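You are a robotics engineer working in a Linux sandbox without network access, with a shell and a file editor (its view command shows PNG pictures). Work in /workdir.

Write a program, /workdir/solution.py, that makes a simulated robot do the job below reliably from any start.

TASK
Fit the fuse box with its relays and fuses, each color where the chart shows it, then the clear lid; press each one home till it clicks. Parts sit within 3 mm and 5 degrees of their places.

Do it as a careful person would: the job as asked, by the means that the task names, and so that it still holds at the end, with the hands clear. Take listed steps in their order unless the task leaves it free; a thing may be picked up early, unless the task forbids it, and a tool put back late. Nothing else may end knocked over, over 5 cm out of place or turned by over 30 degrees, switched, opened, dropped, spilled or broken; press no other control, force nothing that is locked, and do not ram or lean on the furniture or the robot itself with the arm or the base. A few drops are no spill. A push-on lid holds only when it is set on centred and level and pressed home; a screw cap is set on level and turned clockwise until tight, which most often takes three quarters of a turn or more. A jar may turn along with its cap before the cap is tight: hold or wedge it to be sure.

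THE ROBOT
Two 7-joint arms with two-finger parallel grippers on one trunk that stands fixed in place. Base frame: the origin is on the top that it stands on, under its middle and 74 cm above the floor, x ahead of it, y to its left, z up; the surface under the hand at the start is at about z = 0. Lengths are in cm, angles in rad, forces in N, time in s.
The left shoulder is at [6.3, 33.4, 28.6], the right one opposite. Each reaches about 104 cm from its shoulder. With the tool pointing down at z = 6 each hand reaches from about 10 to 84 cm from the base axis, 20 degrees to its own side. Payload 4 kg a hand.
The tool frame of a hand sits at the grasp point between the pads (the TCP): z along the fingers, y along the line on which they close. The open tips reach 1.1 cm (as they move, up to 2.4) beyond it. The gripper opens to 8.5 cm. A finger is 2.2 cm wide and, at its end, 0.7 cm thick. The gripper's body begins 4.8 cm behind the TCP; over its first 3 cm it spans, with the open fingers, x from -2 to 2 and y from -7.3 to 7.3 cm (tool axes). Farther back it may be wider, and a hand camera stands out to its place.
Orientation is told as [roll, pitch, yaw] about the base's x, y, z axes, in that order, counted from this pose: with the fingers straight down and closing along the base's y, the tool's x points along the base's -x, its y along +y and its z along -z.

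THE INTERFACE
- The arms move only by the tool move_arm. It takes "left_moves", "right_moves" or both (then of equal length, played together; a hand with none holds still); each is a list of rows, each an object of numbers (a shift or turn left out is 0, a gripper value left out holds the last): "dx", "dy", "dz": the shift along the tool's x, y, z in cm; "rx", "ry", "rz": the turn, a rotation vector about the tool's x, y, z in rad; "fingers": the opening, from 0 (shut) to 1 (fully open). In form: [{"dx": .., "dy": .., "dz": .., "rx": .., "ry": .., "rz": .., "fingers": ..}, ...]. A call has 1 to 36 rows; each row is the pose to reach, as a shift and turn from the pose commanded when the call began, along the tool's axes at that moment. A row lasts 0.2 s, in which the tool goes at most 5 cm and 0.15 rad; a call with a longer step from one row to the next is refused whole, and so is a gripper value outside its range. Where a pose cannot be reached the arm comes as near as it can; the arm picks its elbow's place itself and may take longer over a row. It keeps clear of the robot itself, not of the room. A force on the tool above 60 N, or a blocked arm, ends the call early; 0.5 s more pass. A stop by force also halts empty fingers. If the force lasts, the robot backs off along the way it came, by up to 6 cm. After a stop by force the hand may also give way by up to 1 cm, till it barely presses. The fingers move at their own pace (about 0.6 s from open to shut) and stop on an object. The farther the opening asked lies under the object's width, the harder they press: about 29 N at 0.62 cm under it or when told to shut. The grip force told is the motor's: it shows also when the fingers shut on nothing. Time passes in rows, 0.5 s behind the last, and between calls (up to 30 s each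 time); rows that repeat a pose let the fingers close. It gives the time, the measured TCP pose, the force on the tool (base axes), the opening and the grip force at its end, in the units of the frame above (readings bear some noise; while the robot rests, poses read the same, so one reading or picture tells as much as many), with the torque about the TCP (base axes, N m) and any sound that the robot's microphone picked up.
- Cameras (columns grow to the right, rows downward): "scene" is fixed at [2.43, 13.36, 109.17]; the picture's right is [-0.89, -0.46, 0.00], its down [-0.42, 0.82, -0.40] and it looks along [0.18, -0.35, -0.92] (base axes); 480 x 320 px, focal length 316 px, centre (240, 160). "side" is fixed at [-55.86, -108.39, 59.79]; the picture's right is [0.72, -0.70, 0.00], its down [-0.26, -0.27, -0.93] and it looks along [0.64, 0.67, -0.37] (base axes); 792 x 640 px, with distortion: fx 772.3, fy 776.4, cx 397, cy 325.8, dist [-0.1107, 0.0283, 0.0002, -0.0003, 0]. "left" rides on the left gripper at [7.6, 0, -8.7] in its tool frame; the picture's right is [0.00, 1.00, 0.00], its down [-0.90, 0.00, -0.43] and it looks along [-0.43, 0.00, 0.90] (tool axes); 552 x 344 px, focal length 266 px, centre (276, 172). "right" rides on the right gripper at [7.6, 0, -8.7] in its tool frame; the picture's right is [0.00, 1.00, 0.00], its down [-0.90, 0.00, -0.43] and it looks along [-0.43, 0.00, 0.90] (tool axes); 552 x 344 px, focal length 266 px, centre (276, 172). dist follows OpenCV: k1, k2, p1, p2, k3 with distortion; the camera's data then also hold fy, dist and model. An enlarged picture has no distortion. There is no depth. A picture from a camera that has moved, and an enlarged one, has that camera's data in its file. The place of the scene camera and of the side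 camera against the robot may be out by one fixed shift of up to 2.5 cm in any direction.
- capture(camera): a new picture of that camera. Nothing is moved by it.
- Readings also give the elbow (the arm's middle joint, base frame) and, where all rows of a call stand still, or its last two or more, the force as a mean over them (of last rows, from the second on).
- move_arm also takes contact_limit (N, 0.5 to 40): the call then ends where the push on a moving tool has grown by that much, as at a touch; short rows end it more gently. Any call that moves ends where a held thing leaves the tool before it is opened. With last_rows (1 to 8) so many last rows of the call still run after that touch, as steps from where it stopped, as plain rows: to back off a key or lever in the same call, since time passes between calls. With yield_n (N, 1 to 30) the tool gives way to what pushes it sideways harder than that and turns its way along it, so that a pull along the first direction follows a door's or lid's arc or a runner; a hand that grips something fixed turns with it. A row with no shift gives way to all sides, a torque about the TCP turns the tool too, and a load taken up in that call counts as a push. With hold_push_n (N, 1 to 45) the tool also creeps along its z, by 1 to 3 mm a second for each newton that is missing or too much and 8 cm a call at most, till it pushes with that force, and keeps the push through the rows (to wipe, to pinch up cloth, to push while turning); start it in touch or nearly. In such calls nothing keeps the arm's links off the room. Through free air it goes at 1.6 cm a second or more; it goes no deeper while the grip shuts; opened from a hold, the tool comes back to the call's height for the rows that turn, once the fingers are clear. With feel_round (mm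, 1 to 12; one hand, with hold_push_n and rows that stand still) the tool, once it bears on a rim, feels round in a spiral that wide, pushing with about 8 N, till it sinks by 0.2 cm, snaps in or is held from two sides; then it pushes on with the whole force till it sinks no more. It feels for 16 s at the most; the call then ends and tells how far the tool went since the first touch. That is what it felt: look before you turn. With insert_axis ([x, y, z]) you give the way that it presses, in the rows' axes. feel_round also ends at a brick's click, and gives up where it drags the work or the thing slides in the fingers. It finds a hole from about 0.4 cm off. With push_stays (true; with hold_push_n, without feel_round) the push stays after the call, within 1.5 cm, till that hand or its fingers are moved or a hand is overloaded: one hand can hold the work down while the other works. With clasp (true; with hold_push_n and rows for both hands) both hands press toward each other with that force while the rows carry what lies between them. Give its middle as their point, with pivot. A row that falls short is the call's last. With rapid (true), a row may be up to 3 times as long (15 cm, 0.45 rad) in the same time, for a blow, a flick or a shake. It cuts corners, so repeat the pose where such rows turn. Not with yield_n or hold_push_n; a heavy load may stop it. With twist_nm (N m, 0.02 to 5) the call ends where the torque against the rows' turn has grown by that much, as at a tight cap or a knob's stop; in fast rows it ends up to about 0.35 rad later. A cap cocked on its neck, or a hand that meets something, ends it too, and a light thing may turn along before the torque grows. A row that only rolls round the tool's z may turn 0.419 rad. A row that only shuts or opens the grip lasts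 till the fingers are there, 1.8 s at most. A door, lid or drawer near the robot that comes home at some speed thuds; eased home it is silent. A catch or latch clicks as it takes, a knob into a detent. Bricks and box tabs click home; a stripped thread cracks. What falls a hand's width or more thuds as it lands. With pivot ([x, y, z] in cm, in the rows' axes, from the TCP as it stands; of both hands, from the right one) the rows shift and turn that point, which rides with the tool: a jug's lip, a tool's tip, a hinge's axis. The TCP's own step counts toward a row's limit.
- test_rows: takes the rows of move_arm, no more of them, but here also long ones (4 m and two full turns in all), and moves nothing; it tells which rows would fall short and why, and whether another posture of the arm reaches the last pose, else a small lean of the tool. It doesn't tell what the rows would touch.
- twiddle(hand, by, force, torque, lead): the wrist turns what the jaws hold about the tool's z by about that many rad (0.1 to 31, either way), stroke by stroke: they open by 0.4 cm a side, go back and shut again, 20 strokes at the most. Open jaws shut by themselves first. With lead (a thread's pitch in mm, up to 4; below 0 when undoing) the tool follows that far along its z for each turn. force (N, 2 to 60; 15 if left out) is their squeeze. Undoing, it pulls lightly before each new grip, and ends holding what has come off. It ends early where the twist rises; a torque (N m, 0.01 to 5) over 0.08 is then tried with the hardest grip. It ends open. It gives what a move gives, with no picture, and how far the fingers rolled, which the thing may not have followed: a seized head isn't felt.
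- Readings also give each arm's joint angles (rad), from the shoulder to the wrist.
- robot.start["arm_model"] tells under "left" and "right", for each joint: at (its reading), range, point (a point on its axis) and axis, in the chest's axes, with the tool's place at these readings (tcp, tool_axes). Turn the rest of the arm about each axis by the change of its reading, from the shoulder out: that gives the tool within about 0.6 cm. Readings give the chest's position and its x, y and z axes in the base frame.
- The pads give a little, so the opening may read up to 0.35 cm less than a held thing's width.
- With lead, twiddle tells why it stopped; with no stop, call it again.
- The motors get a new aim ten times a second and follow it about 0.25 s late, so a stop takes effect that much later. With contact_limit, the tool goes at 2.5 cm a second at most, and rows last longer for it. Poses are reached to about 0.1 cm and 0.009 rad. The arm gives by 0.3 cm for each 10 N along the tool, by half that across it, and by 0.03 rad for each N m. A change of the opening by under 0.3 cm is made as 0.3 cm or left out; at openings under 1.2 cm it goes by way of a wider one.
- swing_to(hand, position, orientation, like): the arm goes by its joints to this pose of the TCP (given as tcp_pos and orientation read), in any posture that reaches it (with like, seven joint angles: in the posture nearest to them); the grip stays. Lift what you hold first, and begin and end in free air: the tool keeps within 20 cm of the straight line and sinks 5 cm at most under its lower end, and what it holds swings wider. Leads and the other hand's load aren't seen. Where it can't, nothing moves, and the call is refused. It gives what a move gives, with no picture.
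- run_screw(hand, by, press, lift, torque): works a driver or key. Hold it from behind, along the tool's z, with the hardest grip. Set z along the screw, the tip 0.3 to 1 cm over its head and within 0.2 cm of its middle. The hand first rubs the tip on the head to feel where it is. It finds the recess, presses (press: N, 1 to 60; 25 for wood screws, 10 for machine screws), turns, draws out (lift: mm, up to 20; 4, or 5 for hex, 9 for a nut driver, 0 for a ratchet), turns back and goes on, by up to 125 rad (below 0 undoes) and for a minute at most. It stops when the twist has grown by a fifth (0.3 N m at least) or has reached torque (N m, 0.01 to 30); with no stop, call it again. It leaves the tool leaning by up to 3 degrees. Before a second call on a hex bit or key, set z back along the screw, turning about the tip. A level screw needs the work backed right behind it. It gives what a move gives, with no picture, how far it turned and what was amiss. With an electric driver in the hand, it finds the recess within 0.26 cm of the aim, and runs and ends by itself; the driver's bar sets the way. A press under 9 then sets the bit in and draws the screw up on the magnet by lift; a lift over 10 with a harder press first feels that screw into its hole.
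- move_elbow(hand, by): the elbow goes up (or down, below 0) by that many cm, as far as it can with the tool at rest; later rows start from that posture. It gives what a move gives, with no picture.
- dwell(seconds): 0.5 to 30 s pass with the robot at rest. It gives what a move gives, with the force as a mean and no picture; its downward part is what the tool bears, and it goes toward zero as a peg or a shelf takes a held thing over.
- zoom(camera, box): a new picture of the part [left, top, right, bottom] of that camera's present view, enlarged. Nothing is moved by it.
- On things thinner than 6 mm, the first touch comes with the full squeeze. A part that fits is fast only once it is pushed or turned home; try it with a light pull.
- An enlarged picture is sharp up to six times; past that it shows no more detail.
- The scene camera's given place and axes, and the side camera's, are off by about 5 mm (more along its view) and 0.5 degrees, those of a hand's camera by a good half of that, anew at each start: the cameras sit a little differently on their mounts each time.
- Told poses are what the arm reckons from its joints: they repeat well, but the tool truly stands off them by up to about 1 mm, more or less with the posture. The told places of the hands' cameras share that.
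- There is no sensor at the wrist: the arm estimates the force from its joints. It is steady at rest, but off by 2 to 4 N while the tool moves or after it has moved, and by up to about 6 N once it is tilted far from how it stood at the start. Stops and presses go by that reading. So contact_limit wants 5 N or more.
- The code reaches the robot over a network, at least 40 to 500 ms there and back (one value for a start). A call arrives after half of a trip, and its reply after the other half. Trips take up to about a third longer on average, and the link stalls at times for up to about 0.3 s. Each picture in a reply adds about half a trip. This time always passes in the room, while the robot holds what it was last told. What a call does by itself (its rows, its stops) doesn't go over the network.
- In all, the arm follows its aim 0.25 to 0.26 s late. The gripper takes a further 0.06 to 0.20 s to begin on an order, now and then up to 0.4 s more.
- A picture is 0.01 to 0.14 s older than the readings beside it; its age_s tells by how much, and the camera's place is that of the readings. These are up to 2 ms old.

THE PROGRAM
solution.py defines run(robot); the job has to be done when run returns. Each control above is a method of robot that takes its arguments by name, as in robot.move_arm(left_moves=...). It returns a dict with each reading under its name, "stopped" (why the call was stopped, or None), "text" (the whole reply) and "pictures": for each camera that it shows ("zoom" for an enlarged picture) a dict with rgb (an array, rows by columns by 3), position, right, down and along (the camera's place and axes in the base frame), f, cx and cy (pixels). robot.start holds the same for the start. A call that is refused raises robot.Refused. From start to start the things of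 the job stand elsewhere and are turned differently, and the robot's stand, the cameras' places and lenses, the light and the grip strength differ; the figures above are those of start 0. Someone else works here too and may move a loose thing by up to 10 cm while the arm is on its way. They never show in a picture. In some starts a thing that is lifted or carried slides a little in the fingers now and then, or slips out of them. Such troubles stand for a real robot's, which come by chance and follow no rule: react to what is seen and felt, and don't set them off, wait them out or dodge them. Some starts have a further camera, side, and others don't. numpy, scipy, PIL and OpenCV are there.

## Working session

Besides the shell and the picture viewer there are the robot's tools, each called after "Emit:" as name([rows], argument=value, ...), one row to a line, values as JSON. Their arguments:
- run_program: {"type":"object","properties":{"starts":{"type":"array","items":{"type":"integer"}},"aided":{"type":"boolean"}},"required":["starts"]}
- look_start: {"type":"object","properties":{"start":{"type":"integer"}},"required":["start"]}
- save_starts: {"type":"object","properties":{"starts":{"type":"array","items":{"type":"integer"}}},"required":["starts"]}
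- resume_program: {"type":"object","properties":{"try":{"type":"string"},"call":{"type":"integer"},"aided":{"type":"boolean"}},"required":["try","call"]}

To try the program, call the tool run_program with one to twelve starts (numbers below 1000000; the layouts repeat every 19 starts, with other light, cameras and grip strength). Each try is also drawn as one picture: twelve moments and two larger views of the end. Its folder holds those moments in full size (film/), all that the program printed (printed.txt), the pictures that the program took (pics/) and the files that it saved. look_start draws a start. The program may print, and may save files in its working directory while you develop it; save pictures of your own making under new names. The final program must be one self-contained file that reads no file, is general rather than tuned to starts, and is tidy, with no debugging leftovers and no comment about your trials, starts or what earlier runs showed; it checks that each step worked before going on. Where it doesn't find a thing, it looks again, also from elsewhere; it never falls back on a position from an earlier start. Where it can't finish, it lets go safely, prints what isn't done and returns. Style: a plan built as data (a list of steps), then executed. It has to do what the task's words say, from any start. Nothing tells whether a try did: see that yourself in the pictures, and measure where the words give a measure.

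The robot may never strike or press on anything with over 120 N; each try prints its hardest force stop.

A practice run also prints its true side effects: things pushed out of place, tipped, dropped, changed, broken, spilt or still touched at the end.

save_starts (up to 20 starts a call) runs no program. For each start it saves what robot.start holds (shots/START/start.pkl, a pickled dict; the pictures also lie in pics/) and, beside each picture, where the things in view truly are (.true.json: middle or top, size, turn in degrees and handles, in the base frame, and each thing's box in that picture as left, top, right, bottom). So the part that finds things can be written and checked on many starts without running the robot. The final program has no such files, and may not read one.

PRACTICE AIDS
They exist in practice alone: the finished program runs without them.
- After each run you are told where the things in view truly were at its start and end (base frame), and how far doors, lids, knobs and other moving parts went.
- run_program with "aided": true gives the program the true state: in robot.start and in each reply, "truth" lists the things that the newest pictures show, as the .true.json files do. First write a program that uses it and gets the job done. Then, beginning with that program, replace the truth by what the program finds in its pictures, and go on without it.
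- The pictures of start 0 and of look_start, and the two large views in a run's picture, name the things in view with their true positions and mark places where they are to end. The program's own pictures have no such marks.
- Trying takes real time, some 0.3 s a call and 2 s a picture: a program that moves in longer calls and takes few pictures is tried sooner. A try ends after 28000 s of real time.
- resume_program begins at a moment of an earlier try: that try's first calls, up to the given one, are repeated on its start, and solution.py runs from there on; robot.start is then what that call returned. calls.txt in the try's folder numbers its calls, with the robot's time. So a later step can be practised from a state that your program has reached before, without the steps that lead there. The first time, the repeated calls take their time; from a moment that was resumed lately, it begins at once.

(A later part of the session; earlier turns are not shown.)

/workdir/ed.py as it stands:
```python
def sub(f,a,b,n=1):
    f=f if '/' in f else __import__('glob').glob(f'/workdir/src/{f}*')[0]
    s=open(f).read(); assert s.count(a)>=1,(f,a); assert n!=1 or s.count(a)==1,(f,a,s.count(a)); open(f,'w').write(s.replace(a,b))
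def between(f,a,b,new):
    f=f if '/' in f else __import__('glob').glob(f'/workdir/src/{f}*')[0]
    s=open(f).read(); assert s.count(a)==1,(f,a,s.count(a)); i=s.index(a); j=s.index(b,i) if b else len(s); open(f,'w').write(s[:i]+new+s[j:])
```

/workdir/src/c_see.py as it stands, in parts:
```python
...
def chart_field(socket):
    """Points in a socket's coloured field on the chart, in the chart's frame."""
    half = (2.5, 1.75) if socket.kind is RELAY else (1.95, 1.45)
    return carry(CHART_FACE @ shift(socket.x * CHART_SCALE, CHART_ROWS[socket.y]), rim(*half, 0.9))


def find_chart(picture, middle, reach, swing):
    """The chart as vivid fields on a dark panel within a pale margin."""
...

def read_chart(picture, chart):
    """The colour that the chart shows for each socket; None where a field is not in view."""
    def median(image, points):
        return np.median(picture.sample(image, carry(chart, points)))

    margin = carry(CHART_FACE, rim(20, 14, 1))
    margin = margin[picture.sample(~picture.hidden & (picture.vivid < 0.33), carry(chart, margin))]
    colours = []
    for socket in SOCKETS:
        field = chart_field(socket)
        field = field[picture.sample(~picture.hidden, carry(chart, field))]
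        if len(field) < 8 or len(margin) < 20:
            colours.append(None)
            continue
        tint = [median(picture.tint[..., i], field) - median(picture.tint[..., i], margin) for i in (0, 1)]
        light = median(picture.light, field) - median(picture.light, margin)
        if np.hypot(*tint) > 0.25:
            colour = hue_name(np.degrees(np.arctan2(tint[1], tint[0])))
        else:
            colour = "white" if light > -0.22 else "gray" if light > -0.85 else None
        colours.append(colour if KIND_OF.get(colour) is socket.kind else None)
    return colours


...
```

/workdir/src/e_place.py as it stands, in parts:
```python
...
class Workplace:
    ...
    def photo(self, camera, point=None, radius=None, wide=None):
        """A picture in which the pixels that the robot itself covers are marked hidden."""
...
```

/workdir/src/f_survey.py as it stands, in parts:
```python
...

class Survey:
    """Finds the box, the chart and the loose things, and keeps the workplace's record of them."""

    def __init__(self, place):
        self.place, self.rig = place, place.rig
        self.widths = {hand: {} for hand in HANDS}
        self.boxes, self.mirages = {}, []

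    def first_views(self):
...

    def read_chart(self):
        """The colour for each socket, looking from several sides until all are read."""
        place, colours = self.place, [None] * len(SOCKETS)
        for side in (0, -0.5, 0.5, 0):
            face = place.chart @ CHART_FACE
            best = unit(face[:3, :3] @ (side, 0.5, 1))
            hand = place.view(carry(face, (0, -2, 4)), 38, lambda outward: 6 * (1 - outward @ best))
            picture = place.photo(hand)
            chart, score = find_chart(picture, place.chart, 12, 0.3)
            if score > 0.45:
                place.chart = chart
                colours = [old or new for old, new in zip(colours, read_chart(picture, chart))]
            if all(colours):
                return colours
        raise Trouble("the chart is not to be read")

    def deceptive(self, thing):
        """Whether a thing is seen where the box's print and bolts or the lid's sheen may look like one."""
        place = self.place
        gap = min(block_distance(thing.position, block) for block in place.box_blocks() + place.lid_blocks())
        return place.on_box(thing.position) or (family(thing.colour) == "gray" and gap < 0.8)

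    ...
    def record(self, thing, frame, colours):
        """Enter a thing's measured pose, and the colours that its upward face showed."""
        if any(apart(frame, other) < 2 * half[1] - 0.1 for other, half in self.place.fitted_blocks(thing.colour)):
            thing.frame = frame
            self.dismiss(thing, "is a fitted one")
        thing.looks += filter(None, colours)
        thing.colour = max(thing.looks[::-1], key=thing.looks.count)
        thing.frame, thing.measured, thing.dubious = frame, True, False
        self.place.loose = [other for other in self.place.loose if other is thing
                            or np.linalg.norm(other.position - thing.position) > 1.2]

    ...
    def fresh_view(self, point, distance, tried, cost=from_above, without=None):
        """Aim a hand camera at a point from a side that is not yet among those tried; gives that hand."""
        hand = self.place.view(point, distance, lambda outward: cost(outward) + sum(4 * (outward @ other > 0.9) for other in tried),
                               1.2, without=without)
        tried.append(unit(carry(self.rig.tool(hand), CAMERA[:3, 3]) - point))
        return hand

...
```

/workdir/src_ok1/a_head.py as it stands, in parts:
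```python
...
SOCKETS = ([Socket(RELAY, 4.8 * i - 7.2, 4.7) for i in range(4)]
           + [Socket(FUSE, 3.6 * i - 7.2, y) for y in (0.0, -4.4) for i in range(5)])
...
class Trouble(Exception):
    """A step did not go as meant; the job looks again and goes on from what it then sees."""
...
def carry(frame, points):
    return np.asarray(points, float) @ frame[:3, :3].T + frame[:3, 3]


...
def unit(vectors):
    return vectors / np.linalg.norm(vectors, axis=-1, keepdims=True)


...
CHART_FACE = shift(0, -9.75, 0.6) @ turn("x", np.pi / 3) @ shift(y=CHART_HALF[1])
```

View /workdir/pics/a.png

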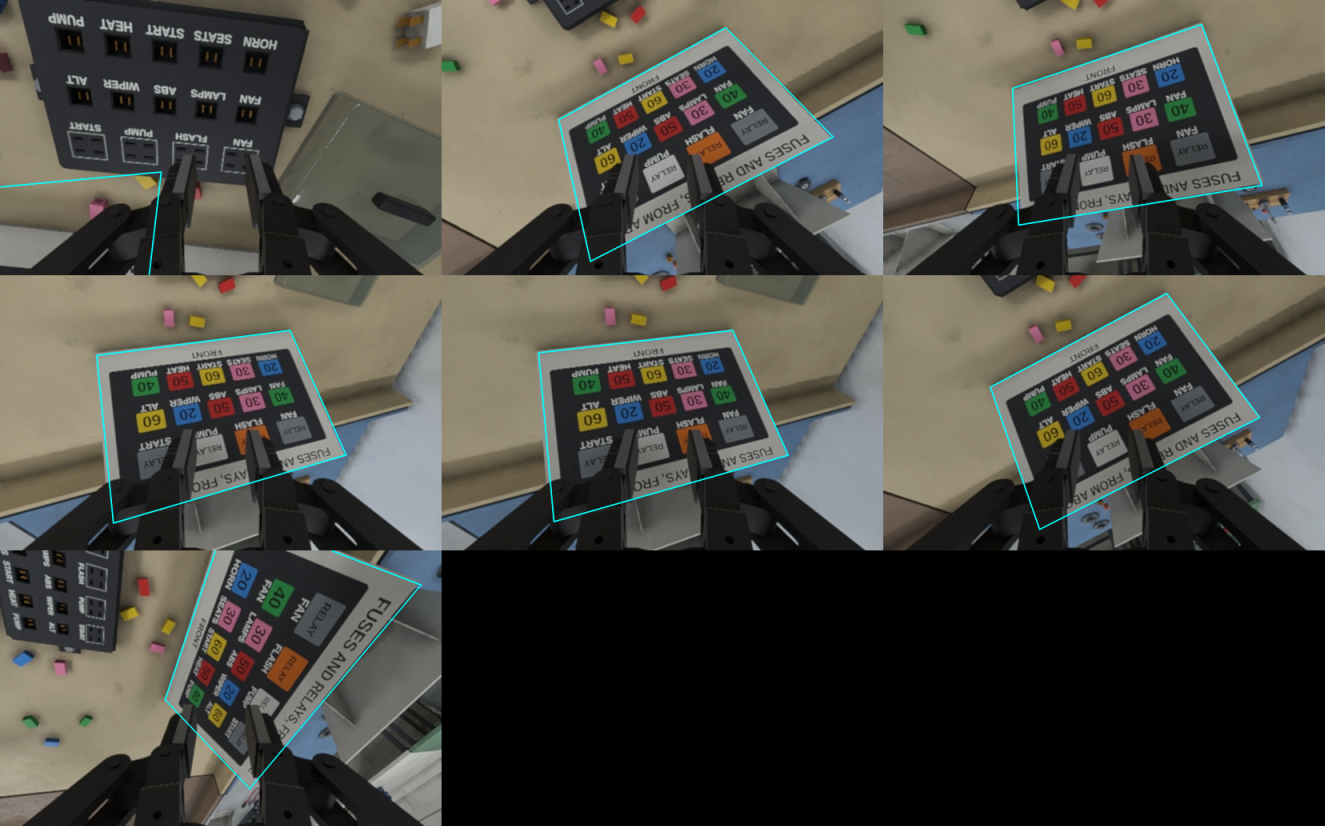

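```bash
cd /workdir; python3 - <<'E'
from ed import *
between('f_','    def read_chart(self):','    def deceptive(self','''    def read_chart(self):
        """The colour for each socket, looking at the least read fields until two views agree on each."""
        place, tried, looks = self.place, [], [[] for _ in SOCKETS]
        fields = np.array([chart_field(socket).mean(0) for socket in SOCKETS])
        facing = unit((place.chart @ CHART_FACE)[:3, :3] @ (0, 0.5, 1))
        for _ in range(6):
            agreed = np.array([seen.count(commonest(seen)) for seen in looks])
            if agreed.min() > 1:
                break
            point = carry(place.chart, fields[agreed == agreed.min()].mean(0)) + 4.5 * facing
            picture = place.photo(self.fresh_view(point, 38, tried, lambda outward: 6 * (1 - outward @ facing)))
            chart, score = find_chart(picture, place.chart, 12, 0.3)
            if score > 0.45:
                place.chart = chart
                for seen, colour in zip(looks, chart_colours(picture, chart)):
                    seen += [colour] * bool(colour)
        if not all(looks):
            raise Trouble("the chart is not to be read")
        return list(map(commonest, looks))

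''')
sub('c_see','def read_chart(picture, chart):','def chart_colours(picture, chart):')
sub('f_','thing.colour = max(thing.looks[::-1], key=thing.looks.count)','thing.colour = commonest(thing.looks)')
sub('f_','''class Survey:''','''def commonest(looks):
    """The colour seen most often, and among equals the latest."""
    return max(looks[::-1], key=looks.count, default=None)


class Survey:''')
E
cat src/b_arm.py; cat mk
```

```text
# ---------------------------------------------------------------------------- arms and free space

PAD_HALF = 1.1
COLUMN = 6.2
CAMERA = shift(7.65, 0, -8.67) @ turn("y", -0.4436) @ turn("z", np.pi / 2)


def finger_reach(opening):
    """How far the finger tips stand out beyond the TCP."""
    return np.interp(opening, (1.7, 3.0, 4.3, 6.5, 8.5), (2.38, 2.33, 2.17, 1.76, 1.07))


def hand_balls(opening):
    """Balls (x, y, z, radius) that cover wrist, cameras and gripper, in the tool frame."""
    tip, side = finger_reach(opening), opening / 2
    balls = [(0, 0, -26, 5.4), (0, 0, -21, 5.0), (0, 0, -16, 4.9), (0, 0, -11.5, 4.7),
             (0, 0, -7.5, 3.2), (8.4, 0, -10, 2.6), (5.5, 0, -11, 1.6), (-4.7, 0, -9.8, 2.8),
             (6, 0, -15.7, 2.8)]
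    for sign in (-1, 1):
        balls += [(5.7, 3 * sign, -15.7, 2.8), (0, 4.2 * sign, -7, 2.6),
                  (0, (side / 2 + 3.4) * sign, tip / 2 - 5.4, 2.3),
                  (0, (side + 1.2) * sign, tip - 4.6, 1.6)]
        balls += [(x, (side + 0.37) * sign, tip - back, 0.42)
                  for x in (-0.7, 0.7) for back in (0.42, 1.4, 2.5)]
        balls += [(x, (side + 0.6) * sign, tip - 0.2, 0.2) for x in (-0.98, 0.98)]
    return np.array(balls, float)


def finger_hulls(opening):
    """Corner points of the pads and the links behind them, as the hand camera has them in view."""
    tip, side = finger_reach(opening), opening / 2
    pad = corners((1.2, 0.45, 2.0)) + (0, side + 0.4, tip - 1.9)
    link = np.vstack([corners((1.6, 1.3, 1.0)) + (0, side + 1.25, tip - 4.4),
                      corners((2.1, 2.0, 1.0)) + (0, side / 2 + 3.4, -5.5)])
    return [points * (1, sign, 1) for points in (pad, link) for sign in (-1, 1)]


def spin(axis, angles):
    """Rotation matrices about one axis."""
    skew = np.cross(np.eye(3), axis)
    angles = angles[:, None, None]
    return np.eye(3) + np.sin(angles) * skew + (1 - np.cos(angles)) * (skew @ skew)


class Arm:
    """The kinematics of one arm; every method works on a batch of postures or poses."""

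    MARGIN = 0.1

    def __init__(self, model, chest):
        self.home = np.array(model["at"])
        self.low, self.high = np.array(model["range"]).T
        self.points = carry(chest, model["point"])
        self.axes = unit(np.array(model["axis"]) @ chest[:3, :3].T)
        axes = Rotation.from_matrix(np.array(model["tool_axes"]).T).as_matrix()
        self.tool = chest @ pose(axes, model["tcp"])
        tool, points, axes = (part[0] for part in self.forward(np.zeros(7)))
        self.signs = np.sign(axes.sum(1))
        self.straight = tool[:3, :3]
        self.shoulder = np.append(points[0, :2], points[1, 2])
        self.lengths = np.diff([points[1, 2], points[3, 2], points[5, 2], tool[2, 3]])

    def forward(self, joints):
        """Tool poses, and the points and axes of the joints."""
        moved = np.atleast_2d(joints) - self.home
        frame = np.tile(np.eye(4), (len(moved), 1, 1))
        points, axes = np.empty((2, len(moved), 7, 3))
        for j in range(7):
            rotation = frame[:, :3, :3]
            points[:, j] = rotation @ self.points[j] + frame[:, :3, 3]
            axes[:, j] = rotation @ self.axes[j]
            frame[:, :3, :3] = rotation @ spin(self.axes[j], moved[:, j])
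            frame[:, :3, 3] = points[:, j] - frame[:, :3, :3] @ self.points[j]
        return frame @ self.tool, points, axes

    def follow(self, targets, joints, rounds=5):
        """The postures nearest the given ones that reach the targets, and whether they do."""
        joints = np.array(np.atleast_2d(joints))
        for _ in range(rounds):
            tool, points, axes = self.forward(joints)
            slip = targets[..., :3, :3] @ tool[:, :3, :3].transpose(0, 2, 1)
            miss = np.hstack([(targets[..., :3, 3] - tool[:, :3, 3]) / 30,
                              Rotation.from_matrix(slip).as_rotvec()])
            lever = np.cross(axes, tool[:, None, :3, 3] - points) / 30
            slope = np.concatenate([lever, axes], 2)
            damped = slope.transpose(0, 2, 1) @ slope + 2e-4 * np.eye(6)
            step = (slope @ np.linalg.solve(damped, miss[..., None]))[..., 0]
            joints += step / np.maximum(1, np.abs(step).max(1, keepdims=True) / 0.4)
        inside = ((joints > self.low + self.MARGIN) & (joints < self.high - self.MARGIN)).all(1)
        return joints, inside & (joints[:, 3] > 0.25) & (np.linalg.norm(miss, axis=1) < 2e-3)

    def postures(self, targets, swivels=(0.0, -0.45, 0.45, -0.9, 0.9)):
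        """Postures that reach the targets: the target's index, the joints, and how strained."""
        upper, fore, hand = self.lengths
        span = targets[:, :3, 3] - hand * targets[:, :3, 2] - self.shoulder
        length = np.linalg.norm(span, axis=1)
        near = np.flatnonzero((length < upper + fore - 0.5) & (length > 25))
        index, swivel = np.repeat(near, len(swivels)), np.tile(swivels, len(near))
        if not len(index):
            return index, np.empty((0, 7)), swivel
        span, length = span[index], length[index, None]
        side = unit(np.cross(UP, span))
        lifted = (np.cos(swivel)[:, None] * np.cross(unit(span), side)
                  + np.sin(swivel)[:, None] * side)
        along = (upper ** 2 + length ** 2 - fore ** 2) / (2 * length)
        elbow = along * unit(span) + np.sqrt(upper ** 2 - along ** 2) * lifted
        ahead = np.where((elbow[:, :2] * span[:, :2]).sum(1) < 0, -1, 1)
        angles, rotation = [], np.eye(3)
        for link, sign in ((elbow, ahead), (span - elbow, 1), (targets[index, :3, 2], 1)):
            x, y, z = (unit(link)[:, None] @ rotation)[:, 0].T
            angles += [np.arctan2(sign * y, sign * x), sign * np.arccos(np.clip(z, -1, 1))]
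            rotation = rotation @ spin(UP, angles[-2]) @ spin((0, 1, 0), angles[-1])
        rest = rotation.transpose(0, 2, 1) @ targets[index, :3, :3] @ self.straight.T
        angles.append(np.arctan2(rest[:, 1, 0], rest[:, 0, 0]))
        joints = np.stack(angles, 1) * self.signs
        likely = ((joints > self.low) & (joints < self.high)).all(1)
        index, swivel, joints = index[likely], swivel[likely], joints[likely]
        if not len(index):
            return index, joints, swivel
        joints, reached = self.follow(targets[index], joints)
        room = np.minimum(joints - self.low, self.high - joints)
        x, y, _ = self.forward(joints)[1][:, 3].T
        by_mast = np.maximum(0, 16 - x) * np.clip((26 - y * np.sign(self.shoulder[1])) / 10, 0, 1)
        strain = 2 * swivel ** 2 + 4 * np.maximum(0, 0.45 - room).sum(1) + 0.3 * by_mast
        return index[reached], joints[reached], strain[reached]

    def rods(self, joints):
        """Column, upper arm, forearm, hand and camera as (start, end, radius)."""
        tool, points, _ = (part[0] for part in self.forward(joints))
        return [(self.shoulder * (1, 1, 0), self.shoulder, COLUMN), (points[1], points[3], 6.5),
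                (points[3], points[5], 6.0), (points[5], carry(tool, (0, 0, -4)), 7.0),
                (carry(tool, (5, 0, -16)), carry(tool, (7, 0, -10)), 5.0)]

    def balls(self, joints, tool_balls):
        """Centres and radii of balls that cover the links (the first nine) and the hand."""
        tool, points, _ = self.forward(joints)
        share = np.array([0.3, 0.55, 0.8, 1.0, 0.2, 0.4, 0.6, 0.8, 1.0])[:, None]
        start, end = points[:, [1] * 4 + [3] * 5], points[:, [3] * 4 + [5] * 5]
        hand = tool_balls[:, :3] @ tool[:, :3, :3].transpose(0, 2, 1) + tool[:, None, :3, 3]
        radii = np.append([7, 7, 7.5, 8.5, 7, 6.5, 6.5, 6.5, 7], tool_balls[:, 3])
        return np.concatenate([start + share * (end - start), hand], 1), radii


def block_distance(points, block):
    frame, half = block
    beyond = np.abs((points - frame[:3, 3]) @ frame[:3, :3]) - half
    return np.linalg.norm(np.maximum(beyond, 0), axis=-1) + np.minimum(beyond.max(-1), 0)


def rod_distance(points, start, end, radius):
    line = end - start
    share = np.clip(((points - start) * line).sum(-1) / (line * line).sum(-1), 0, 1)
    return np.linalg.norm(points - start - share[..., None] * line, axis=-1) - radius


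# What stands fixed on the robot's own footing: the camera mast and the arms' sockets.
MAST_RODS = [(np.array([0, 0, -1.0]), np.array([0, 0, 2.0]), 5.2),
             (np.array([0, 0, 2.0]), np.array([0, 0, 7.0]), 4.0),
             (np.array([0, 0, 11.0]), np.array([-22, 0, 91.0]), 2.6)]
MAST_BLOCKS = [(shift(-2.2, 0, 10), (9.6, 2.8, 1.4)), (shift(-8.4, 0, 10.5), (3.4, 3.4, 2.0))]


class Space:
    """The free space of one arm with its opening and load, while all else stands still."""

    def __init__(self, arm, rods, blocks, low_blocks, tool_balls):
        self.arm, self.rods, self.blocks, self.low_blocks = arm, rods, blocks, low_blocks
        self.tool_balls = tool_balls

    def gaps(self, centres, radii, links=0):
        """How far balls are from all else; the first few are the links, which pass over low blocks."""
        gap = centres[..., 2] - radii + np.where(radii < 1, 0.4, -0.2)
        for rod in self.rods:
            gap = np.minimum(gap, rod_distance(centres, *rod) - radii)
        for first, blocks in ((0, self.blocks), (links, self.low_blocks)):
            for frame, half in blocks:
                extent = np.abs(frame[:3, :3]) @ half + 4
                near = (np.abs(centres - frame[:3, 3]) < extent + radii[:, None]).all(-1)
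                near[:, :first] = False
                distance = block_distance(centres[near], (frame, half)) - radii[near.nonzero()[1]]
                gap[near] = np.minimum(gap[near], distance)
        return gap

    def room_for_hand(self, tools):
        centres = self.tool_balls[:, :3] @ tools[:, :3, :3].transpose(0, 2, 1) + tools[:, None, :3, 3]
        return self.gaps(centres, self.tool_balls[:, 3]).min(1)

    def clearance(self, joints):
        """The least distance between the arm and anything else, up to 4 cm, for each posture."""
        centres, radii = self.arm.balls(joints, self.tool_balls)
        gap = self.gaps(centres, radii, 8)
        shoulder = self.arm.shoulder
        column = rod_distance(centres[:, 8:], shoulder * (1, 1, 0), shoulder, COLUMN)
        upper = rod_distance(centres[:, 8:], shoulder, centres[:, 3:4], 5.6)
        gap[:, 8:] = np.minimum(gap[:, 8:], np.minimum(column, upper) - radii[8:])
        return np.minimum(gap.min(1), 4)

    def stroke(self, joints, path):
        """Follow straight lines through the poses of path (batch, stop): joints, least clearance."""
        worst = self.clearance(joints)
        for target in path.transpose(1, 0, 2, 3):
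            joints, reached = self.arm.follow(target, joints, 4)
            worst = np.minimum(worst, np.where(reached, self.clearance(joints), -np.inf))
        return joints, worst

    def route(self, start, goal, familiar, rng):
        """Postures between which the joints can move straight from start to goal, or None.

        It tries the way above the ends first, then familiar postures, then random ones.
        """
        ends = np.array([start, goal])
        slack = np.maximum(0, 2.0 - self.clearance(ends)) + 0.05

        def free(i, j):
            count = int(np.abs(nodes[i] - nodes[j]) @ (40, 40, 30, 30, 18, 18, 7)) + 3
            line = np.linspace(nodes[i], nodes[j], count)
            away = np.abs(line[:, None] - ends).max(2)
            needed = 2.0 - (slack * np.clip(1.5 - 3 * away, 0, 1)).max(1)
            return (self.clearance(line) >= needed).all()

        nodes, tools = ends, self.arm.forward(ends)[0]
        for rise in (5, 12, 22, 32):
            raised, reached = self.arm.follow(shift(z=rise) @ tools, ends, 8)
            nodes = np.vstack([nodes, raised[reached]])
        known = {}
        for count in (0, 20, 70):
            mix = rng.random((count, 1))
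            extra = start + mix * (goal - start) + rng.normal(0, 0.4, (count, 7))
            extra[:, 1] -= 0.25
            extra = np.clip(extra, self.arm.low + 0.15, self.arm.high - 0.15)
            if count:
                nodes, familiar = np.vstack([nodes, familiar, extra[self.clearance(extra) > 2.5]]), np.empty((0, 7))
            queue, done = [(0.0, 0.0, [0])], set()
            while queue:
                _, cost, way = heapq.heappop(queue)
                last, edge = way[-1], tuple(way[-2:])
                if last in done:
                    continue
                if len(way) > 1:
                    if edge not in known:
                        known[edge] = free(*edge)
                    if not known[edge]:
                        continue
                if last == 1:
                    return nodes[way[1:]]
                done.add(last)
                for n in set(range(len(nodes))) - done:
                    further = cost + 0.3 + np.linalg.norm(nodes[n] - nodes[last])
                    guess = further + np.linalg.norm(nodes[n] - goal)
                    heapq.heappush(queue, (guess, further, way + [n]))
        return None
#!/bin/bash
cd /workdir; python3 - "$@" <<'P'
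import sys,glob
parts=[open(f).read().strip('\n') for f in sorted(glob.glob('src/*.py'))+sys.argv[1:]]
open('solution.py','w').write('\n\n\n'.join(parts)+'\n')
P
python3 -c "import ast;ast.parse(open('/workdir/solution.py').read())"
```

```bash
cd /workdir; ./mk dev/hooks.py; python3 -m pyflakes solution.py 2>/dev/null | head
```

```text
(no output)
```

Emit:
run_program(starts=[57,58,59,60,61,62,63,64,65,66,67,68], aided=true)

```text
start 57: the program ran to its end; ended at 2666 s after 1271 calls; force stops 0; side effects: none; picture: runs/024_start57/film.png
truly, at the start (base frame, cm): green fuse middle [32.4, -30.2, 0.7], turned 127.0 degrees; pink fuse middle [36.0, -22.3, 0.7], turned 175.0 degrees; red fuse middle [19.4, -8.3, 0.7], turned 96.0 degrees; blue fuse middle [16.8, -57.3, 0.7], turned -128.0 degrees; yellow fuse middle [14.9, -0.5, 0.7], turned 38.0 degrees; blue fuse middle [44.5, -45.3, 0.7], turned 147.0 degrees; pink fuse middle [19.2, -27.4, 0.7], turned -5.0 degrees; yellow fuse middle [34.5, -42.2, 0.7], turned -2.0 degrees; red fuse middle [39.7, -11.1, 0.7], turned -45.0 degrees; green fuse middle [45.0, -17.7, 0.7], turned -94.0 degrees; gray relay middle [15.7, 4.9, 1.2], turned -90.0 degrees; orange relay middle [11.6, -14.3, 1.2], turned -142.0 degrees; white relay middle [18.9, 13.4, 1.2], turned 20.0 degrees; gray relay middle [41.9, 2.4, 1.2], turned -59.0 degrees; clear lid middle [35.7, 22.1, 2.9], turned -107.0 degrees; fuse chart middle [60.1, -13.0, 13.3], turned -94.0 degrees
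truly, at the end (base frame, cm): green fuse middle [24.4, -15.2, 4.2], turned -90.0 degrees; pink fuse middle [28.8, -4.4, 4.2], turned -90.0 degrees; red fuse middle [24.4, -11.6, 4.2], turned -90.0 degrees; blue fuse middle [24.4, -0.8, 4.2], turned -90.0 degrees; yellow fuse middle [28.8, -15.2, 4.2], turned -90.0 degrees; blue fuse middle [28.8, -11.6, 4.2], turned -90.0 degrees; pink fuse middle [24.4, -4.4, 4.2], turned 90.0 degrees; yellow fuse middle [24.4, -8.0, 4.2], turned -90.0 degrees; red fuse middle [28.8, -8.0, 4.2], turned -90.0 degrees; green fuse middle [28.8, -0.8, 4.2], turned 90.0 degrees; gray relay middle [33.5, -15.2, 4.8], turned -90.0 degrees; orange relay middle [33.5, -5.6, 4.8], turned -90.0 degrees; white relay middle [33.5, -10.4, 4.8], turned -90.0 degrees; gray relay middle [33.5, -0.8, 4.8], turned -90.0 degrees; clear lid middle [29.0, -8.0, 6.2], turned -90.0 degrees
All parts and the lid have clicked home.

start 58: the program ran to its end; ended at 1924 s after 847 calls; force stops 0; side effects: none; picture: runs/024_start58/film.png
truly, at the start (base frame, cm): green fuse middle [24.0, -48.6, 0.7], turned -20.0 degrees; pink fuse middle [2.3, -21.5, 0.7], turned -64.0 degrees; red fuse middle [28.9, -27.5, 0.7], turned 75.0 degrees; blue fuse middle [40.5, -47.6, 0.7], turned 118.0 degrees; yellow fuse middle [14.8, -20.4, 0.7], turned -116.0 degrees; blue fuse middle [32.8, -34.9, 0.7], turned 170.0 degrees; pink fuse middle [19.6, -36.4, 0.7], turned 43.0 degrees; yellow fuse middle [34.7, -10.6, 0.7], turned 177.0 degrees; red fuse middle [20.9, -41.7, 0.7], turned -61.0 degrees; green fuse middle [31.1, -54.9, 0.7], turned 69.0 degrees; gray relay middle [2.3, 17.6, 1.2], turned 20.0 degrees; orange relay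 middle [12.1, -15.2, 1.2], turned -30.0 degrees; white relay middle [17.0, 21.9, 1.2], turned 124.0 degrees; gray relay middle [7.1, 8.0, 1.2], turned -105.0 degrees; clear lid middle [39.6, 17.2, 2.9], turned -95.0 degrees; fuse chart middle [48.2, -17.8, 13.3], turned -93.0 degrees
truly, at the end (base frame, cm): green fuse middle [23.8, -0.8, 4.2], turned -90.0 degrees; pink fuse middle [23.8, -4.4, 4.2], turned -90.0 degrees; red fuse middle [23.8, -8.0, 4.2], turned -90.0 degrees; blue fuse middle [19.4, -0.8, 4.2], turned -90.0 degrees; yellow fuse middle [19.4, -8.0, 4.2], turned -90.0 degrees; blue fuse middle [23.8, -11.6, 4.2], turned -90.0 degrees; pink fuse middle [19.4, -4.4, 4.2], turned -90.0 degrees; yellow fuse middle [23.8, -15.2, 4.2], turned -90.0 degrees; red fuse middle [19.4, -11.6, 4.2], turned -90.0 degrees; green fuse middle [19.4, -15.2, 4.2], turned -90.0 degrees; gray relay middle [28.5, -15.2, 4.8], turned -90.0 degrees; orange relay middle [28.5, -5.5, 4.9], turned 90.0 degrees; white relay middle [28.5, -10.4, 4.8], turned -90.0 degrees; gray relay middle [28.5, -0.8, 4.8], turned -90.0 degrees; clear lid middle [24.0, -8.0, 6.2], turned 90.0 degrees
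All parts and the lid have clicked home.

start 59: the program ran to its end; ended at 2116 s after 846 calls; force stops 0; side effects: none; picture: runs/024_start59/film.png
truly, at the start (base frame, cm): green fuse middle [28.4, -20.7, 0.7], turned -114.0 degrees; pink fuse middle [31.7, -2.0, 0.7], turned 110.0 degrees; red fuse middle [1.8, -23.5, 0.7], turned -37.0 degrees; blue fuse middle [21.6, -20.8, 0.7], turned -23.0 degrees; yellow fuse middle [29.7, 27.9, 0.7], turned 55.0 degrees; blue fuse middle [13.3, 0.2, 0.7], turned 152.0 degrees; pink fuse middle [33.1, 11.7, 0.7], turned -83.0 degrees; yellow fuse middle [26.2, -7.1, 0.7], turned 169.0 degrees; red fuse middle [9.3, 5.3, 0.7], turned 157.0 degrees; green fuse middle [5.0, -7.5, 0.7], turned -30.0 degrees; gray relay middle [23.3, 36.1, 1.2], turned -16.0 degrees; orange relay middle [6.7, 50.1, 1.2], turned 42.0 degrees; white relay middle [32.3, 35.5, 1.2], turned -101.0 degrees; gray relay middle [7.0, 11.2, 1.2], turned 166.0 degrees; clear lid middle [40.4, 53.1, 2.9], turned 57.0 degrees; fuse chart middle [51.1, 11.0, 13.3], turned -84.0 degrees
truly, at the end (base frame, cm): green fuse middle [14.4, 9.8, 4.2], turned -90.0 degrees; pink fuse middle [14.4, 20.6, 4.2], turned -89.0 degrees; red fuse middle [18.8, 17.0, 4.2], turned -90.0 degrees; blue fuse middle [14.4, 24.2, 4.2], turned -90.0 degrees; yellow fuse middle [18.8, 9.8, 4.2], turned -90.0 degrees; blue fuse middle [18.8, 13.4, 4.2], turned -90.0 degrees; pink fuse middle [18.8, 20.6, 4.2], turned -90.0 degrees; yellow fuse middle [14.4, 17.0, 4.2], turned -90.0 degrees; red fuse middle [14.4, 13.4, 4.2], turned -90.0 degrees; green fuse middle [18.8, 24.2, 4.2], turned -90.0 degrees; gray relay middle [23.5, 9.8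, 4.8], turned -90.0 degrees; orange relay middle [23.5, 19.4, 4.8], turned -90.0 degrees; white relay middle [23.5, 14.6, 4.8], turned -90.0 degrees; gray relay middle [23.5, 24.2, 4.8], turned -90.0 degrees; clear lid middle [19.0, 17.0, 6.2], turned 90.0 degrees
All parts and the lid have clicked home.

start 60: the program ran to its end; ended at 1823 s after 774 calls; force stops 0; side effects: none; picture: runs/024_start60/film.png
truly, at the start (base frame, cm): green fuse middle [29.0, 22.5, 0.7], turned -57.0 degrees; pink fuse middle [33.6, 8.5, 0.7], turned 22.0 degrees; red fuse middle [10.2, 5.5, 0.7], turned 149.0 degrees; blue fuse middle [12.0, 22.5, 0.7], turned -121.0 degrees; yellow fuse middle [43.4, -4.4, 0.7], turned 114.0 degrees; blue fuse middle [67.9, 12.7, 0.7], turned 153.0 degrees; pink fuse middle [11.6, -2.7, 0.7], turned -152.0 degrees; yellow fuse middle [29.2, 10.6, 0.7], turned 37.0 degrees; red fuse middle [38.4, 24.2, 0.7], turned -114.0 degrees; green fuse middle [17.8, -2.1, 0.7], turned 113.0 degrees; gray relay middle [66.9, -0.9, 1.2], turned 62.0 degrees; orange relay middle [74.7, 15.6, 1.2], turned -85.0 degrees; white relay middle [72.8, 28.6, 1.2], turned -161.0 degrees; gray relay middle [53.8, -3.7, 1.2], turned 79.0 degrees; clear lid middle [82.4, -14.2, 2.9], turned -101.0 degrees; fuse chart middle [46.8, -21.1, 13.3], turned 180.0 degrees
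truly, at the end (base frame, cm): pink fuse middle [55.6, 6.2, 4.2], turned 180.0 degrees; red fuse middle [48.4, 10.6, 4.2], turned -180.0 degrees; blue fuse middle [59.2, 10.6, 4.2], turned 180.0 degrees; yellow fuse middle [44.8, 6.2, 4.2], turned 180.0 degrees; blue fuse middle [48.4, 6.2, 4.2], turned -180.0 degrees; pink fuse middle [55.6, 10.6, 4.2], turned 1.0 degrees; yellow fuse middle [52.0, 10.6, 4.2], turned -180.0 degrees; red fuse middle [52.0, 6.2, 4.2], turned 180.0 degrees; green fuse middle [44.8, 10.6, 4.2], turned 180.0 degrees; gray relay middle [44.8, 1.5, 4.8], turned 180.0 degrees; orange relay middle [54.4, 1.5, 4.8], turned -180.0 degrees; white relay middle [49.6, 1.5, 4.8], turned 180.0 degrees; gray relay middle [59.2, 1.5, 4.8], turned -180.0 degrees; clear lid middle [52.0, 6.0, 6.2], turned 0.0 degrees
All parts and the lid have clicked home.

start 61: the program ran to its end; ended at 1911 s after 837 calls; force stops 0; side effects: none; picture: runs/024_start61/film.png
truly, at the start (base frame, cm): green fuse middle [16.0, 16.9, 0.7], turned 54.0 degrees; pink fuse middle [26.0, -3.8, 0.7], turned 96.0 degrees; red fuse middle [14.3, 6.8, 0.7], turned -2.0 degrees; blue fuse middle [39.4, -16.1, 0.7], turned -16.0 degrees; yellow fuse middle [23.3, 12.5, 0.7], turned -110.0 degrees; blue fuse middle [39.1, 4.8, 0.7], turned -50.0 degrees; pink fuse middle [40.3, 10.2, 0.7], turned 110.0 degrees; yellow fuse middle [18.5, 10.6, 0.7], turned 92.0 degrees; red fuse middle [34.0, -6.3, 0.7], turned 48.0 degrees; green fuse middle [28.6, -21.5, 0.7], turned 86.0 degrees; gray relay middle [22.7, 49.6, 1.2], turned 125.0 degrees; orange relay middle [12.4, 64.5, 1.2], turned 141.0 degrees; white relay middle [16.8, 27.0,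 1.2], turned 34.0 degrees; gray relay middle [25.8, 61.6, 1.2], turned -53.0 degrees; clear lid middle [50.3, 61.1, 2.9], turned -124.0 degrees; fuse chart middle [58.7, 22.7, 13.3], turned -88.0 degrees
truly, at the end (base frame, cm): green fuse middle [28.8, 34.2, 4.2], turned -90.0 degrees; pink fuse middle [24.4, 30.6, 4.2], turned -90.0 degrees; red fuse middle [28.8, 27.0, 4.2], turned -90.0 degrees; blue fuse middle [24.4, 34.2, 4.2], turned -89.0 degrees; yellow fuse middle [28.8, 19.8, 4.2], turned -90.0 degrees; blue fuse middle [28.8, 23.4, 4.2], turned 90.0 degrees; pink fuse middle [28.8, 30.6, 4.2], turned -90.0 degrees; yellow fuse middle [24.4, 27.0, 4.2], turned -90.0 degrees; red fuse middle [24.4, 23.4, 4.2], turned -90.0 degrees; green fuse middle [24.4, 19.8, 4.2], turned -90.0 degrees; gray relay middle [33.5, 34.2, 4.8], turned -90.0 degrees; orange relay middle [33.5, 29.4, 4.8], turned 90.0 degrees; white relay middle [33.5, 24.7, 4.8], turned -90.0 degrees; gray relay middle [33.5, 19.8, 4.8], turned -90.0 degrees; clear lid middle [29.0, 27.0, 6.2], turned -90.0 degrees; cork gasket middle [24.0, -68.0, 1.8], turned -90.0 degrees
All parts and the lid have clicked home.

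start 62: the program ran to its end; ended at 1670 s after 741 calls; force stops 0; side effects: none; picture: runs/024_start62/film.png
truly, at the start (base frame, cm): green fuse middle [14.0, 6.9, 0.7], turned -70.0 degrees; pink fuse middle [38.8, 12.8, 0.7], turned -61.0 degrees; red fuse middle [33.7, 12.7, 0.7], turned 171.0 degrees; blue fuse middle [15.0, -7.9, 0.7], turned 144.0 degrees; yellow fuse middle [15.7, 0.2, 0.7], turned 100.0 degrees; blue fuse middle [34.9, 1.6, 0.7], turned 25.0 degrees; pink fuse middle [52.2, 15.7, 0.7], turned -97.0 degrees; yellow fuse middle [34.4, -11.7, 0.7], turned 86.0 degrees; red fuse middle [62.1, 17.8, 0.7], turned 84.0 degrees; green fuse middle [26.3, 3.7, 0.7], turned -38.0 degrees; gray relay middle [61.2, 32.4, 1.2], turned -101.0 degrees; orange relay middle [88.1, 12.5, 1.2], turned 178.0 degrees; white relay middle [90.1, -5.6, 1.2], turned 122.0 degrees; gray relay middle [89.5, 19.9, 1.2], turned 31.0 degrees; clear lid middle [76.3, 2.2, 2.9], turned -93.0 degrees; fuse chart middle [46.2, -28.6, 13.3], turned 168.0 degrees
truly, at the end (base frame, cm): green fuse middle [44.8, 10.6, 4.2], turned 180.0 degrees; pink fuse middle [55.6, 10.6, 4.2], turned 180.0 degrees; red fuse middle [48.4, 10.6, 4.2], turned 180.0 degrees; blue fuse middle [59.2, 10.6, 4.2], turned -180.0 degrees; yellow fuse middle [52.0, 10.6, 4.2], turned -180.0 degrees; blue fuse middle [48.4, 6.2, 4.2], turned 180.0 degrees; pink fuse middle [55.6, 6.2, 4.2], turned -180.0 degrees; yellow fuse middle [44.8, 6.2, 4.2], turned 180.0 degrees; red fuse middle [52.0, 6.2, 4.2], turned 180.0 degrees; green fuse middle [59.2, 6.2, 4.2], turned 180.0 degrees; gray relay middle [59.2, 1.5, 4.8], turned -180.0 degrees; orange relay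 middle [54.4, 1.5, 4.8], turned 180.0 degrees; white relay middle [49.6, 1.5, 4.8], turned -180.0 degrees; gray relay middle [44.8, 1.5, 4.8], turned -180.0 degrees; clear lid middle [52.0, 6.0, 6.2], turned -180.0 degrees
All parts and the lid have clicked home.

start 63: the program ran to its end; ended at 2081 s after 925 calls; force stops 0; side effects: none; picture: runs/024_start63/film.png
truly, at the start (base frame, cm): green fuse middle [15.7, -11.3, 0.7], turned 131.0 degrees; pink fuse middle [26.0, -14.7, 0.7], turned -15.0 degrees; red fuse middle [4.3, -9.5, 0.7], turned -83.0 degrees; blue fuse middle [22.1, -26.9, 0.7], turned -170.0 degrees; yellow fuse middle [25.0, -19.5, 0.7], turned 65.0 degrees; blue fuse middle [7.2, 12.0, 0.7], turned -69.0 degrees; pink fuse middle [31.3, -33.9, 0.7], turned -166.0 degrees; yellow fuse middle [-1.5, -11.1, 0.7], turned -118.0 degrees; red fuse middle [36.2, 0.1, 0.7], turned -179.0 degrees; green fuse middle [33.1, -17.6, 0.7], turned -148.0 degrees; gray relay middle [32.1, 16.6, 1.2], turned 60.0 degrees; orange relay middle [13.9, 11.5, 1.2], turned 98.0 degrees; white relay middle [6.5, 20.0, 1.2], turned -15.0 degrees; gray relay middle [13.6, 2.7, 1.2], turned -16.0 degrees; clear lid middle [43.0, 33.6, 2.9], turned 144.0 degrees; fuse chart middle [54.5, -9.0, 13.3], turned -76.0 degrees
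truly, at the end (base frame, cm): green fuse middle [23.8, 9.2, 4.2], turned -90.0 degrees; pink fuse middle [23.8, 5.6, 4.2], turned -90.0 degrees; red fuse middle [19.4, -1.6, 4.2], turned -90.0 degrees; blue fuse middle [19.4, 9.2, 4.2], turned -90.0 degrees; yellow fuse middle [23.8, -5.2, 4.2], turned -90.0 degrees; blue fuse middle [23.8, -1.6, 4.2], turned 90.0 degrees; pink fuse middle [19.4, 5.6, 4.2], turned -90.0 degrees; yellow fuse middle [19.4, 2.0, 4.2], turned 91.0 degrees; red fuse middle [23.8, 2.0, 4.2], turned -90.0 degrees; green fuse middle [19.4, -5.2, 4.2], turned -90.0 degrees; gray relay middle [28.5, -5.2, 4.8], turned -90.0 degrees; orange relay middle [28.5, 4.4, 4.8], turned -90.0 degrees; white relay middle [28.5, -0.4, 4.8], turned -90.0 degrees; gray relay middle [28.5, 9.3, 4.8], turned -90.0 degrees; clear lid middle [24.0, 2.0, 6.2], turned 90.0 degrees
All parts and the lid have clicked home.

start 64: the program ran to its end; ended at 1843 s after 756 calls; force stops 0; side effects: none; picture: runs/024_start64/film.png
truly, at the start (base frame, cm): green fuse middle [20.7, -52.0, 0.7], turned 83.0 degrees; pink fuse middle [32.2, -27.6, 0.7], turned 6.0 degrees; red fuse middle [27.7, -37.4, 0.7], turned -61.0 degrees; blue fuse middle [23.6, -30.4, 0.7], turned 96.0 degrees; yellow fuse middle [37.1, -30.7, 0.7], turned -84.0 degrees; blue fuse middle [7.2, -46.3, 0.7], turned 99.0 degrees; pink fuse middle [39.6, -45.9, 0.7], turned -27.0 degrees; yellow fuse middle [6.3, -17.6, 0.7], turned 3.0 degrees; red fuse middle [14.7, -40.0, 0.7], turned -61.0 degrees; green fuse middle [17.7, -21.8, 0.7], turned 100.0 degrees; gray relay middle [32.8, 8.6, 1.2], turned -127.0 degrees; orange relay middle [39.4, -10.5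, 1.2], turned -137.0 degrees; white relay middle [36.6, -0.7, 1.2], turned 144.0 degrees; gray relay middle [3.1, 10.1, 1.2], turned -15.0 degrees; clear lid middle [48.7, 26.3, 2.9], turned 11.0 degrees; fuse chart middle [57.9, -14.0, 13.3], turned -104.0 degrees
truly, at the end (base frame, cm): green fuse middle [19.4, -15.2, 4.2], turned -90.0 degrees; pink fuse middle [23.8, -4.4, 4.2], turned -90.0 degrees; red fuse middle [23.8, -8.0, 4.2], turned -89.0 degrees; blue fuse middle [23.8, -11.6, 4.2], turned -89.0 degrees; yellow fuse middle [19.4, -8.0, 4.2], turned -90.0 degrees; blue fuse middle [19.4, -0.8, 4.2], turned -90.0 degrees; pink fuse middle [19.4, -4.4, 4.2], turned -90.0 degrees; yellow fuse middle [23.8, -15.2, 4.2], turned -90.0 degrees; red fuse middle [19.4, -11.6, 4.2], turned -90.0 degrees; green fuse middle [23.8, -0.8, 4.2], turned -90.0 degrees; gray relay middle [28.5, -0.8, 4.8], turned -90.0 degrees; orange relay middle [28.5, -5.6, 4.8], turned -90.0 degrees; white relay middle [28.5, -10.4, 4.8], turned -90.0 degrees; gray relay middle [28.5, -15.2, 4.8], turned -90.0 degrees; clear lid middle [24.0, -8.0, 6.2], turned -90.0 degrees
All parts and the lid have clicked home.

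start 65: the program ran to its end; ended at 1838 s after 758 calls; force stops 0; side effects: none; picture: runs/024_start65/film.png
truly, at the start (base frame, cm): green fuse middle [37.2, 30.6, 0.7], turned 176.0 degrees; pink fuse middle [29.3, -8.3, 0.7], turned 58.0 degrees; red fuse middle [1.0, 7.7, 0.7], turned 74.0 degrees; blue fuse middle [46.2, -7.6, 0.7], turned -84.0 degrees; yellow fuse middle [64.1, -3.1, 0.7], turned 90.0 degrees; blue fuse middle [36.6, -0.6, 0.7], turned -113.0 degrees; pink fuse middle [49.2, 22.2, 0.7], turned -139.0 degrees; yellow fuse middle [53.5, 27.9, 0.7], turned -179.0 degrees; red fuse middle [31.2, 11.8, 0.7], turned 138.0 degrees; green fuse middle [32.3, 5.5, 0.7], turned -80.0 degrees; gray relay middle [91.2, 17.3, 1.2], turned -176.0 degrees; orange relay middle [52.4, -8.5, 1.2], turned 84.0 degrees; white relay middle [57.8, 23.1, 1.2], turned 14.0 degrees; gray relay middle [74.8, 7.0, 1.2], turned -119.0 degrees; clear lid middle [82.3, -9.5, 2.9], turned -38.0 degrees; fuse chart middle [40.8, -27.0, 13.3], turned -178.0 degrees
truly, at the end (base frame, cm): green fuse middle [44.8, 10.6, 4.2], turned 180.0 degrees; pink fuse middle [55.6, 10.6, 4.2], turned 180.0 degrees; red fuse middle [48.4, 10.6, 4.2], turned 0.0 degrees; blue fuse middle [48.4, 6.2, 4.2], turned -180.0 degrees; yellow fuse middle [44.8, 6.2, 4.2], turned 180.0 degrees; blue fuse middle [59.2, 10.6, 4.2], turned -180.0 degrees; pink fuse middle [55.6, 6.2, 4.2], turned -180.0 degrees; yellow fuse middle [52.0, 10.6, 4.2], turned -180.0 degrees; red fuse middle [52.0, 6.2, 4.2], turned 180.0 degrees; green fuse middle [59.2, 6.2, 4.2], turned 179.0 degrees; gray relay middle [44.8, 1.5, 4.8], turned 180.0 degrees; orange relay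 middle [54.4, 1.5, 4.8], turned 180.0 degrees; white relay middle [49.6, 1.5, 4.8], turned 180.0 degrees; gray relay middle [59.2, 1.5, 4.8], turned 180.0 degrees; clear lid middle [52.0, 6.0, 6.2], turned 180.0 degrees; fuse chart middle [40.8, -27.0, 13.3], turned -178.0 degrees
All parts and the lid have clicked home.

start 66: the program ran to its end; ended at 1834 s after 756 calls; force stops 0; side effects: none; picture: runs/024_start66/film.png
truly, at the start (base frame, cm): green fuse middle [23.6, -8.6, 0.7], turned -118.0 degrees; pink fuse middle [35.2, -11.5, 0.7], turned 177.0 degrees; red fuse middle [29.1, 23.4, 0.7], turned 135.0 degrees; blue fuse middle [26.2, 6.8, 0.7], turned -61.0 degrees; yellow fuse middle [34.7, 6.8, 0.7], turned 74.0 degrees; blue fuse middle [7.9, 6.5, 0.7], turned 76.0 degrees; pink fuse middle [33.6, 1.0, 0.7], turned 0.0 degrees; yellow fuse middle [25.8, -3.9, 0.7], turned 96.0 degrees; red fuse middle [37.7, 16.6, 0.7], turned 81.0 degrees; green fuse middle [40.8, -5.9, 0.7], turned 116.0 degrees; gray relay middle [72.8, 18.3, 1.2], turned 110.0 degrees; orange relay middle [40.8, 24.2, 1.2], turned -26.0 degrees; white relay middle [81.9, 34.4, 1.2], turned 67.0 degrees; gray relay middle [58.2, -4.3, 1.2], turned 20.0 degrees; clear lid middle [87.6, -2.6, 2.9], turned 79.0 degrees; fuse chart middle [53.0, -27.7, 13.3], turned -173.0 degrees
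truly, at the end (base frame, cm): green fuse middle [44.8, 10.6, 4.2], turned -180.0 degrees; pink fuse middle [55.6, 10.6, 4.2], turned -179.0 degrees; red fuse middle [48.4, 10.6, 4.2], turned 180.0 degrees; blue fuse middle [48.4, 6.2, 4.2], turned -180.0 degrees; yellow fuse middle [44.8, 6.2, 4.2], turned 180.0 degrees; blue fuse middle [59.2, 10.6, 4.2], turned 180.0 degrees; pink fuse middle [55.6, 6.2, 4.2], turned -180.0 degrees; yellow fuse middle [52.0, 10.6, 4.2], turned -180.0 degrees; red fuse middle [52.0, 6.2, 4.2], turned -180.0 degrees; green fuse middle [59.2, 6.2, 4.2], turned -180.0 degrees; gray relay middle [44.8, 1.5, 4.8], turned -180.0 degrees; orange relay middle [54.4, 1.5, 4.8], turned 180.0 degrees; white relay middle [49.6, 1.5, 4.9], turned -180.0 degrees; gray relay middle [59.2, 1.5, 4.8], turned -180.0 degrees; clear lid middle [52.0, 6.0, 6.2], turned 0.0 degrees
All parts and the lid have clicked home.

start 67: the program ran to its end; ended at 1773 s after 773 calls; force stops 0; side effects: none; picture: runs/024_start67/film.png
truly, at the start (base frame, cm): green fuse middle [41.8, -5.1, 0.7], turned 98.0 degrees; pink fuse middle [27.4, 27.6, 0.7], turned -174.0 degrees; red fuse middle [28.0, -12.3, 0.7], turned -9.0 degrees; blue fuse middle [33.2, 9.0, 0.7], turned 149.0 degrees; yellow fuse middle [46.9, -8.1, 0.7], turned -28.0 degrees; blue fuse middle [16.6, 14.5, 0.7], turned -162.0 degrees; pink fuse middle [20.5, -0.2, 0.7], turned -67.0 degrees; yellow fuse middle [39.6, 17.1, 0.7], turned -30.0 degrees; red fuse middle [24.7, 0.4, 0.7], turned -176.0 degrees; green fuse middle [6.4, 12.1, 0.7], turned -91.0 degrees; gray relay middle [72.4, 23.3, 1.2], turned 30.0 degrees; orange relay middle [53.1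, 21.9, 1.2], turned 122.0 degrees; white relay middle [46.3, 26.5, 1.2], turned -136.0 degrees; gray relay middle [64.7, 15.3, 1.2], turned -85.0 degrees; clear lid middle [92.1, 4.8, 2.9], turned 30.0 degrees; fuse chart middle [56.9, -28.4, 13.3], turned 176.0 degrees
truly, at the end (base frame, cm): green fuse middle [59.2, 6.2, 4.2], turned -180.0 degrees; pink fuse middle [55.6, 10.6, 4.2], turned 180.0 degrees; red fuse middle [48.4, 10.6, 4.2], turned -180.0 degrees; blue fuse middle [48.4, 6.2, 4.2], turned -180.0 degrees; yellow fuse middle [52.0, 10.6, 4.2], turned -180.0 degrees; blue fuse middle [59.2, 10.6, 4.2], turned 180.0 degrees; pink fuse middle [55.6, 6.2, 4.2], turned -180.0 degrees; yellow fuse middle [44.8, 6.2, 4.2], turned -180.0 degrees; red fuse middle [52.0, 6.2, 4.2], turned -180.0 degrees; green fuse middle [44.8, 10.6, 4.2], turned -179.0 degrees; gray relay middle [44.8, 1.5, 4.8], turned 180.0 degrees; orange relay middle [54.4, 1.5, 4.8], turned 180.0 degrees; white relay middle [49.6, 1.5, 4.8], turned 180.0 degrees; gray relay middle [59.2, 1.5, 4.8], turned -180.0 degrees; clear lid middle [52.0, 6.0, 6.2], turned -180.0 degrees
All parts and the lid have clicked home.

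start 68: the program ran to its end; ended at 1785 s after 811 calls; force stops 0; side effects: none; picture: runs/024_start68/film.png
truly, at the start (base frame, cm): green fuse middle [27.2, -7.7, 0.7], turned -107.0 degrees; pink fuse middle [14.3, 2.4, 0.7], turned -176.0 degrees; red fuse middle [20.3, 9.7, 0.7], turned -73.0 degrees; blue fuse middle [43.7, -7.9, 0.7], turned -7.0 degrees; yellow fuse middle [35.0, -4.9, 0.7], turned 86.0 degrees; blue fuse middle [50.5, 17.3, 0.7], turned 86.0 degrees; pink fuse middle [31.2, 12.0, 0.7], turned 67.0 degrees; yellow fuse middle [27.7, 26.0, 0.7], turned -15.0 degrees; red fuse middle [9.9, 14.9, 0.7], turned -5.0 degrees; green fuse middle [22.1, 26.1, 0.7], turned -78.0 degrees; gray relay middle [87.3, 27.7, 1.2], turned -18.0 degrees; orange relay middle [56.9, 22.5, 1.2], turned -25.0 degrees; white relay middle [95.7, 6.0, 1.2], turned 72.0 degrees; gray relay middle [73.0, 17.0, 1.2], turned 29.0 degrees; clear lid middle [79.7, 1.0, 2.9], turned 99.0 degrees; fuse chart middle [46.1, -29.0, 13.3], turned 169.0 degrees
truly, at the end (base frame, cm): green fuse middle [59.2, 6.2, 4.2], turned 180.0 degrees; pink fuse middle [55.6, 10.6, 4.2], turned 180.0 degrees; red fuse middle [52.0, 6.2, 4.2], turned 180.0 degrees; blue fuse middle [59.2, 10.6, 4.2], turned 180.0 degrees; yellow fuse middle [44.8, 6.2, 4.2], turned -180.0 degrees; blue fuse middle [48.4, 6.2, 4.2], turned -180.0 degrees; pink fuse middle [55.6, 6.2, 4.2], turned -180.0 degrees; yellow fuse middle [52.0, 10.6, 4.2], turned -180.0 degrees; red fuse middle [48.4, 10.6, 4.2], turned 180.0 degrees; green fuse middle [44.8, 10.6, 4.2], turned -180.0 degrees; gray relay middle [44.8, 1.5, 4.8], turned -180.0 degrees; orange relay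 middle [54.4, 1.5, 4.8], turned -180.0 degrees; white relay middle [49.6, 1.5, 4.8], turned -180.0 degrees; gray relay middle [59.2, 1.5, 4.8], turned 180.0 degrees; clear lid middle [52.0, 6.0, 6.2], turned 0.0 degrees
All parts and the lid have clicked home.
```

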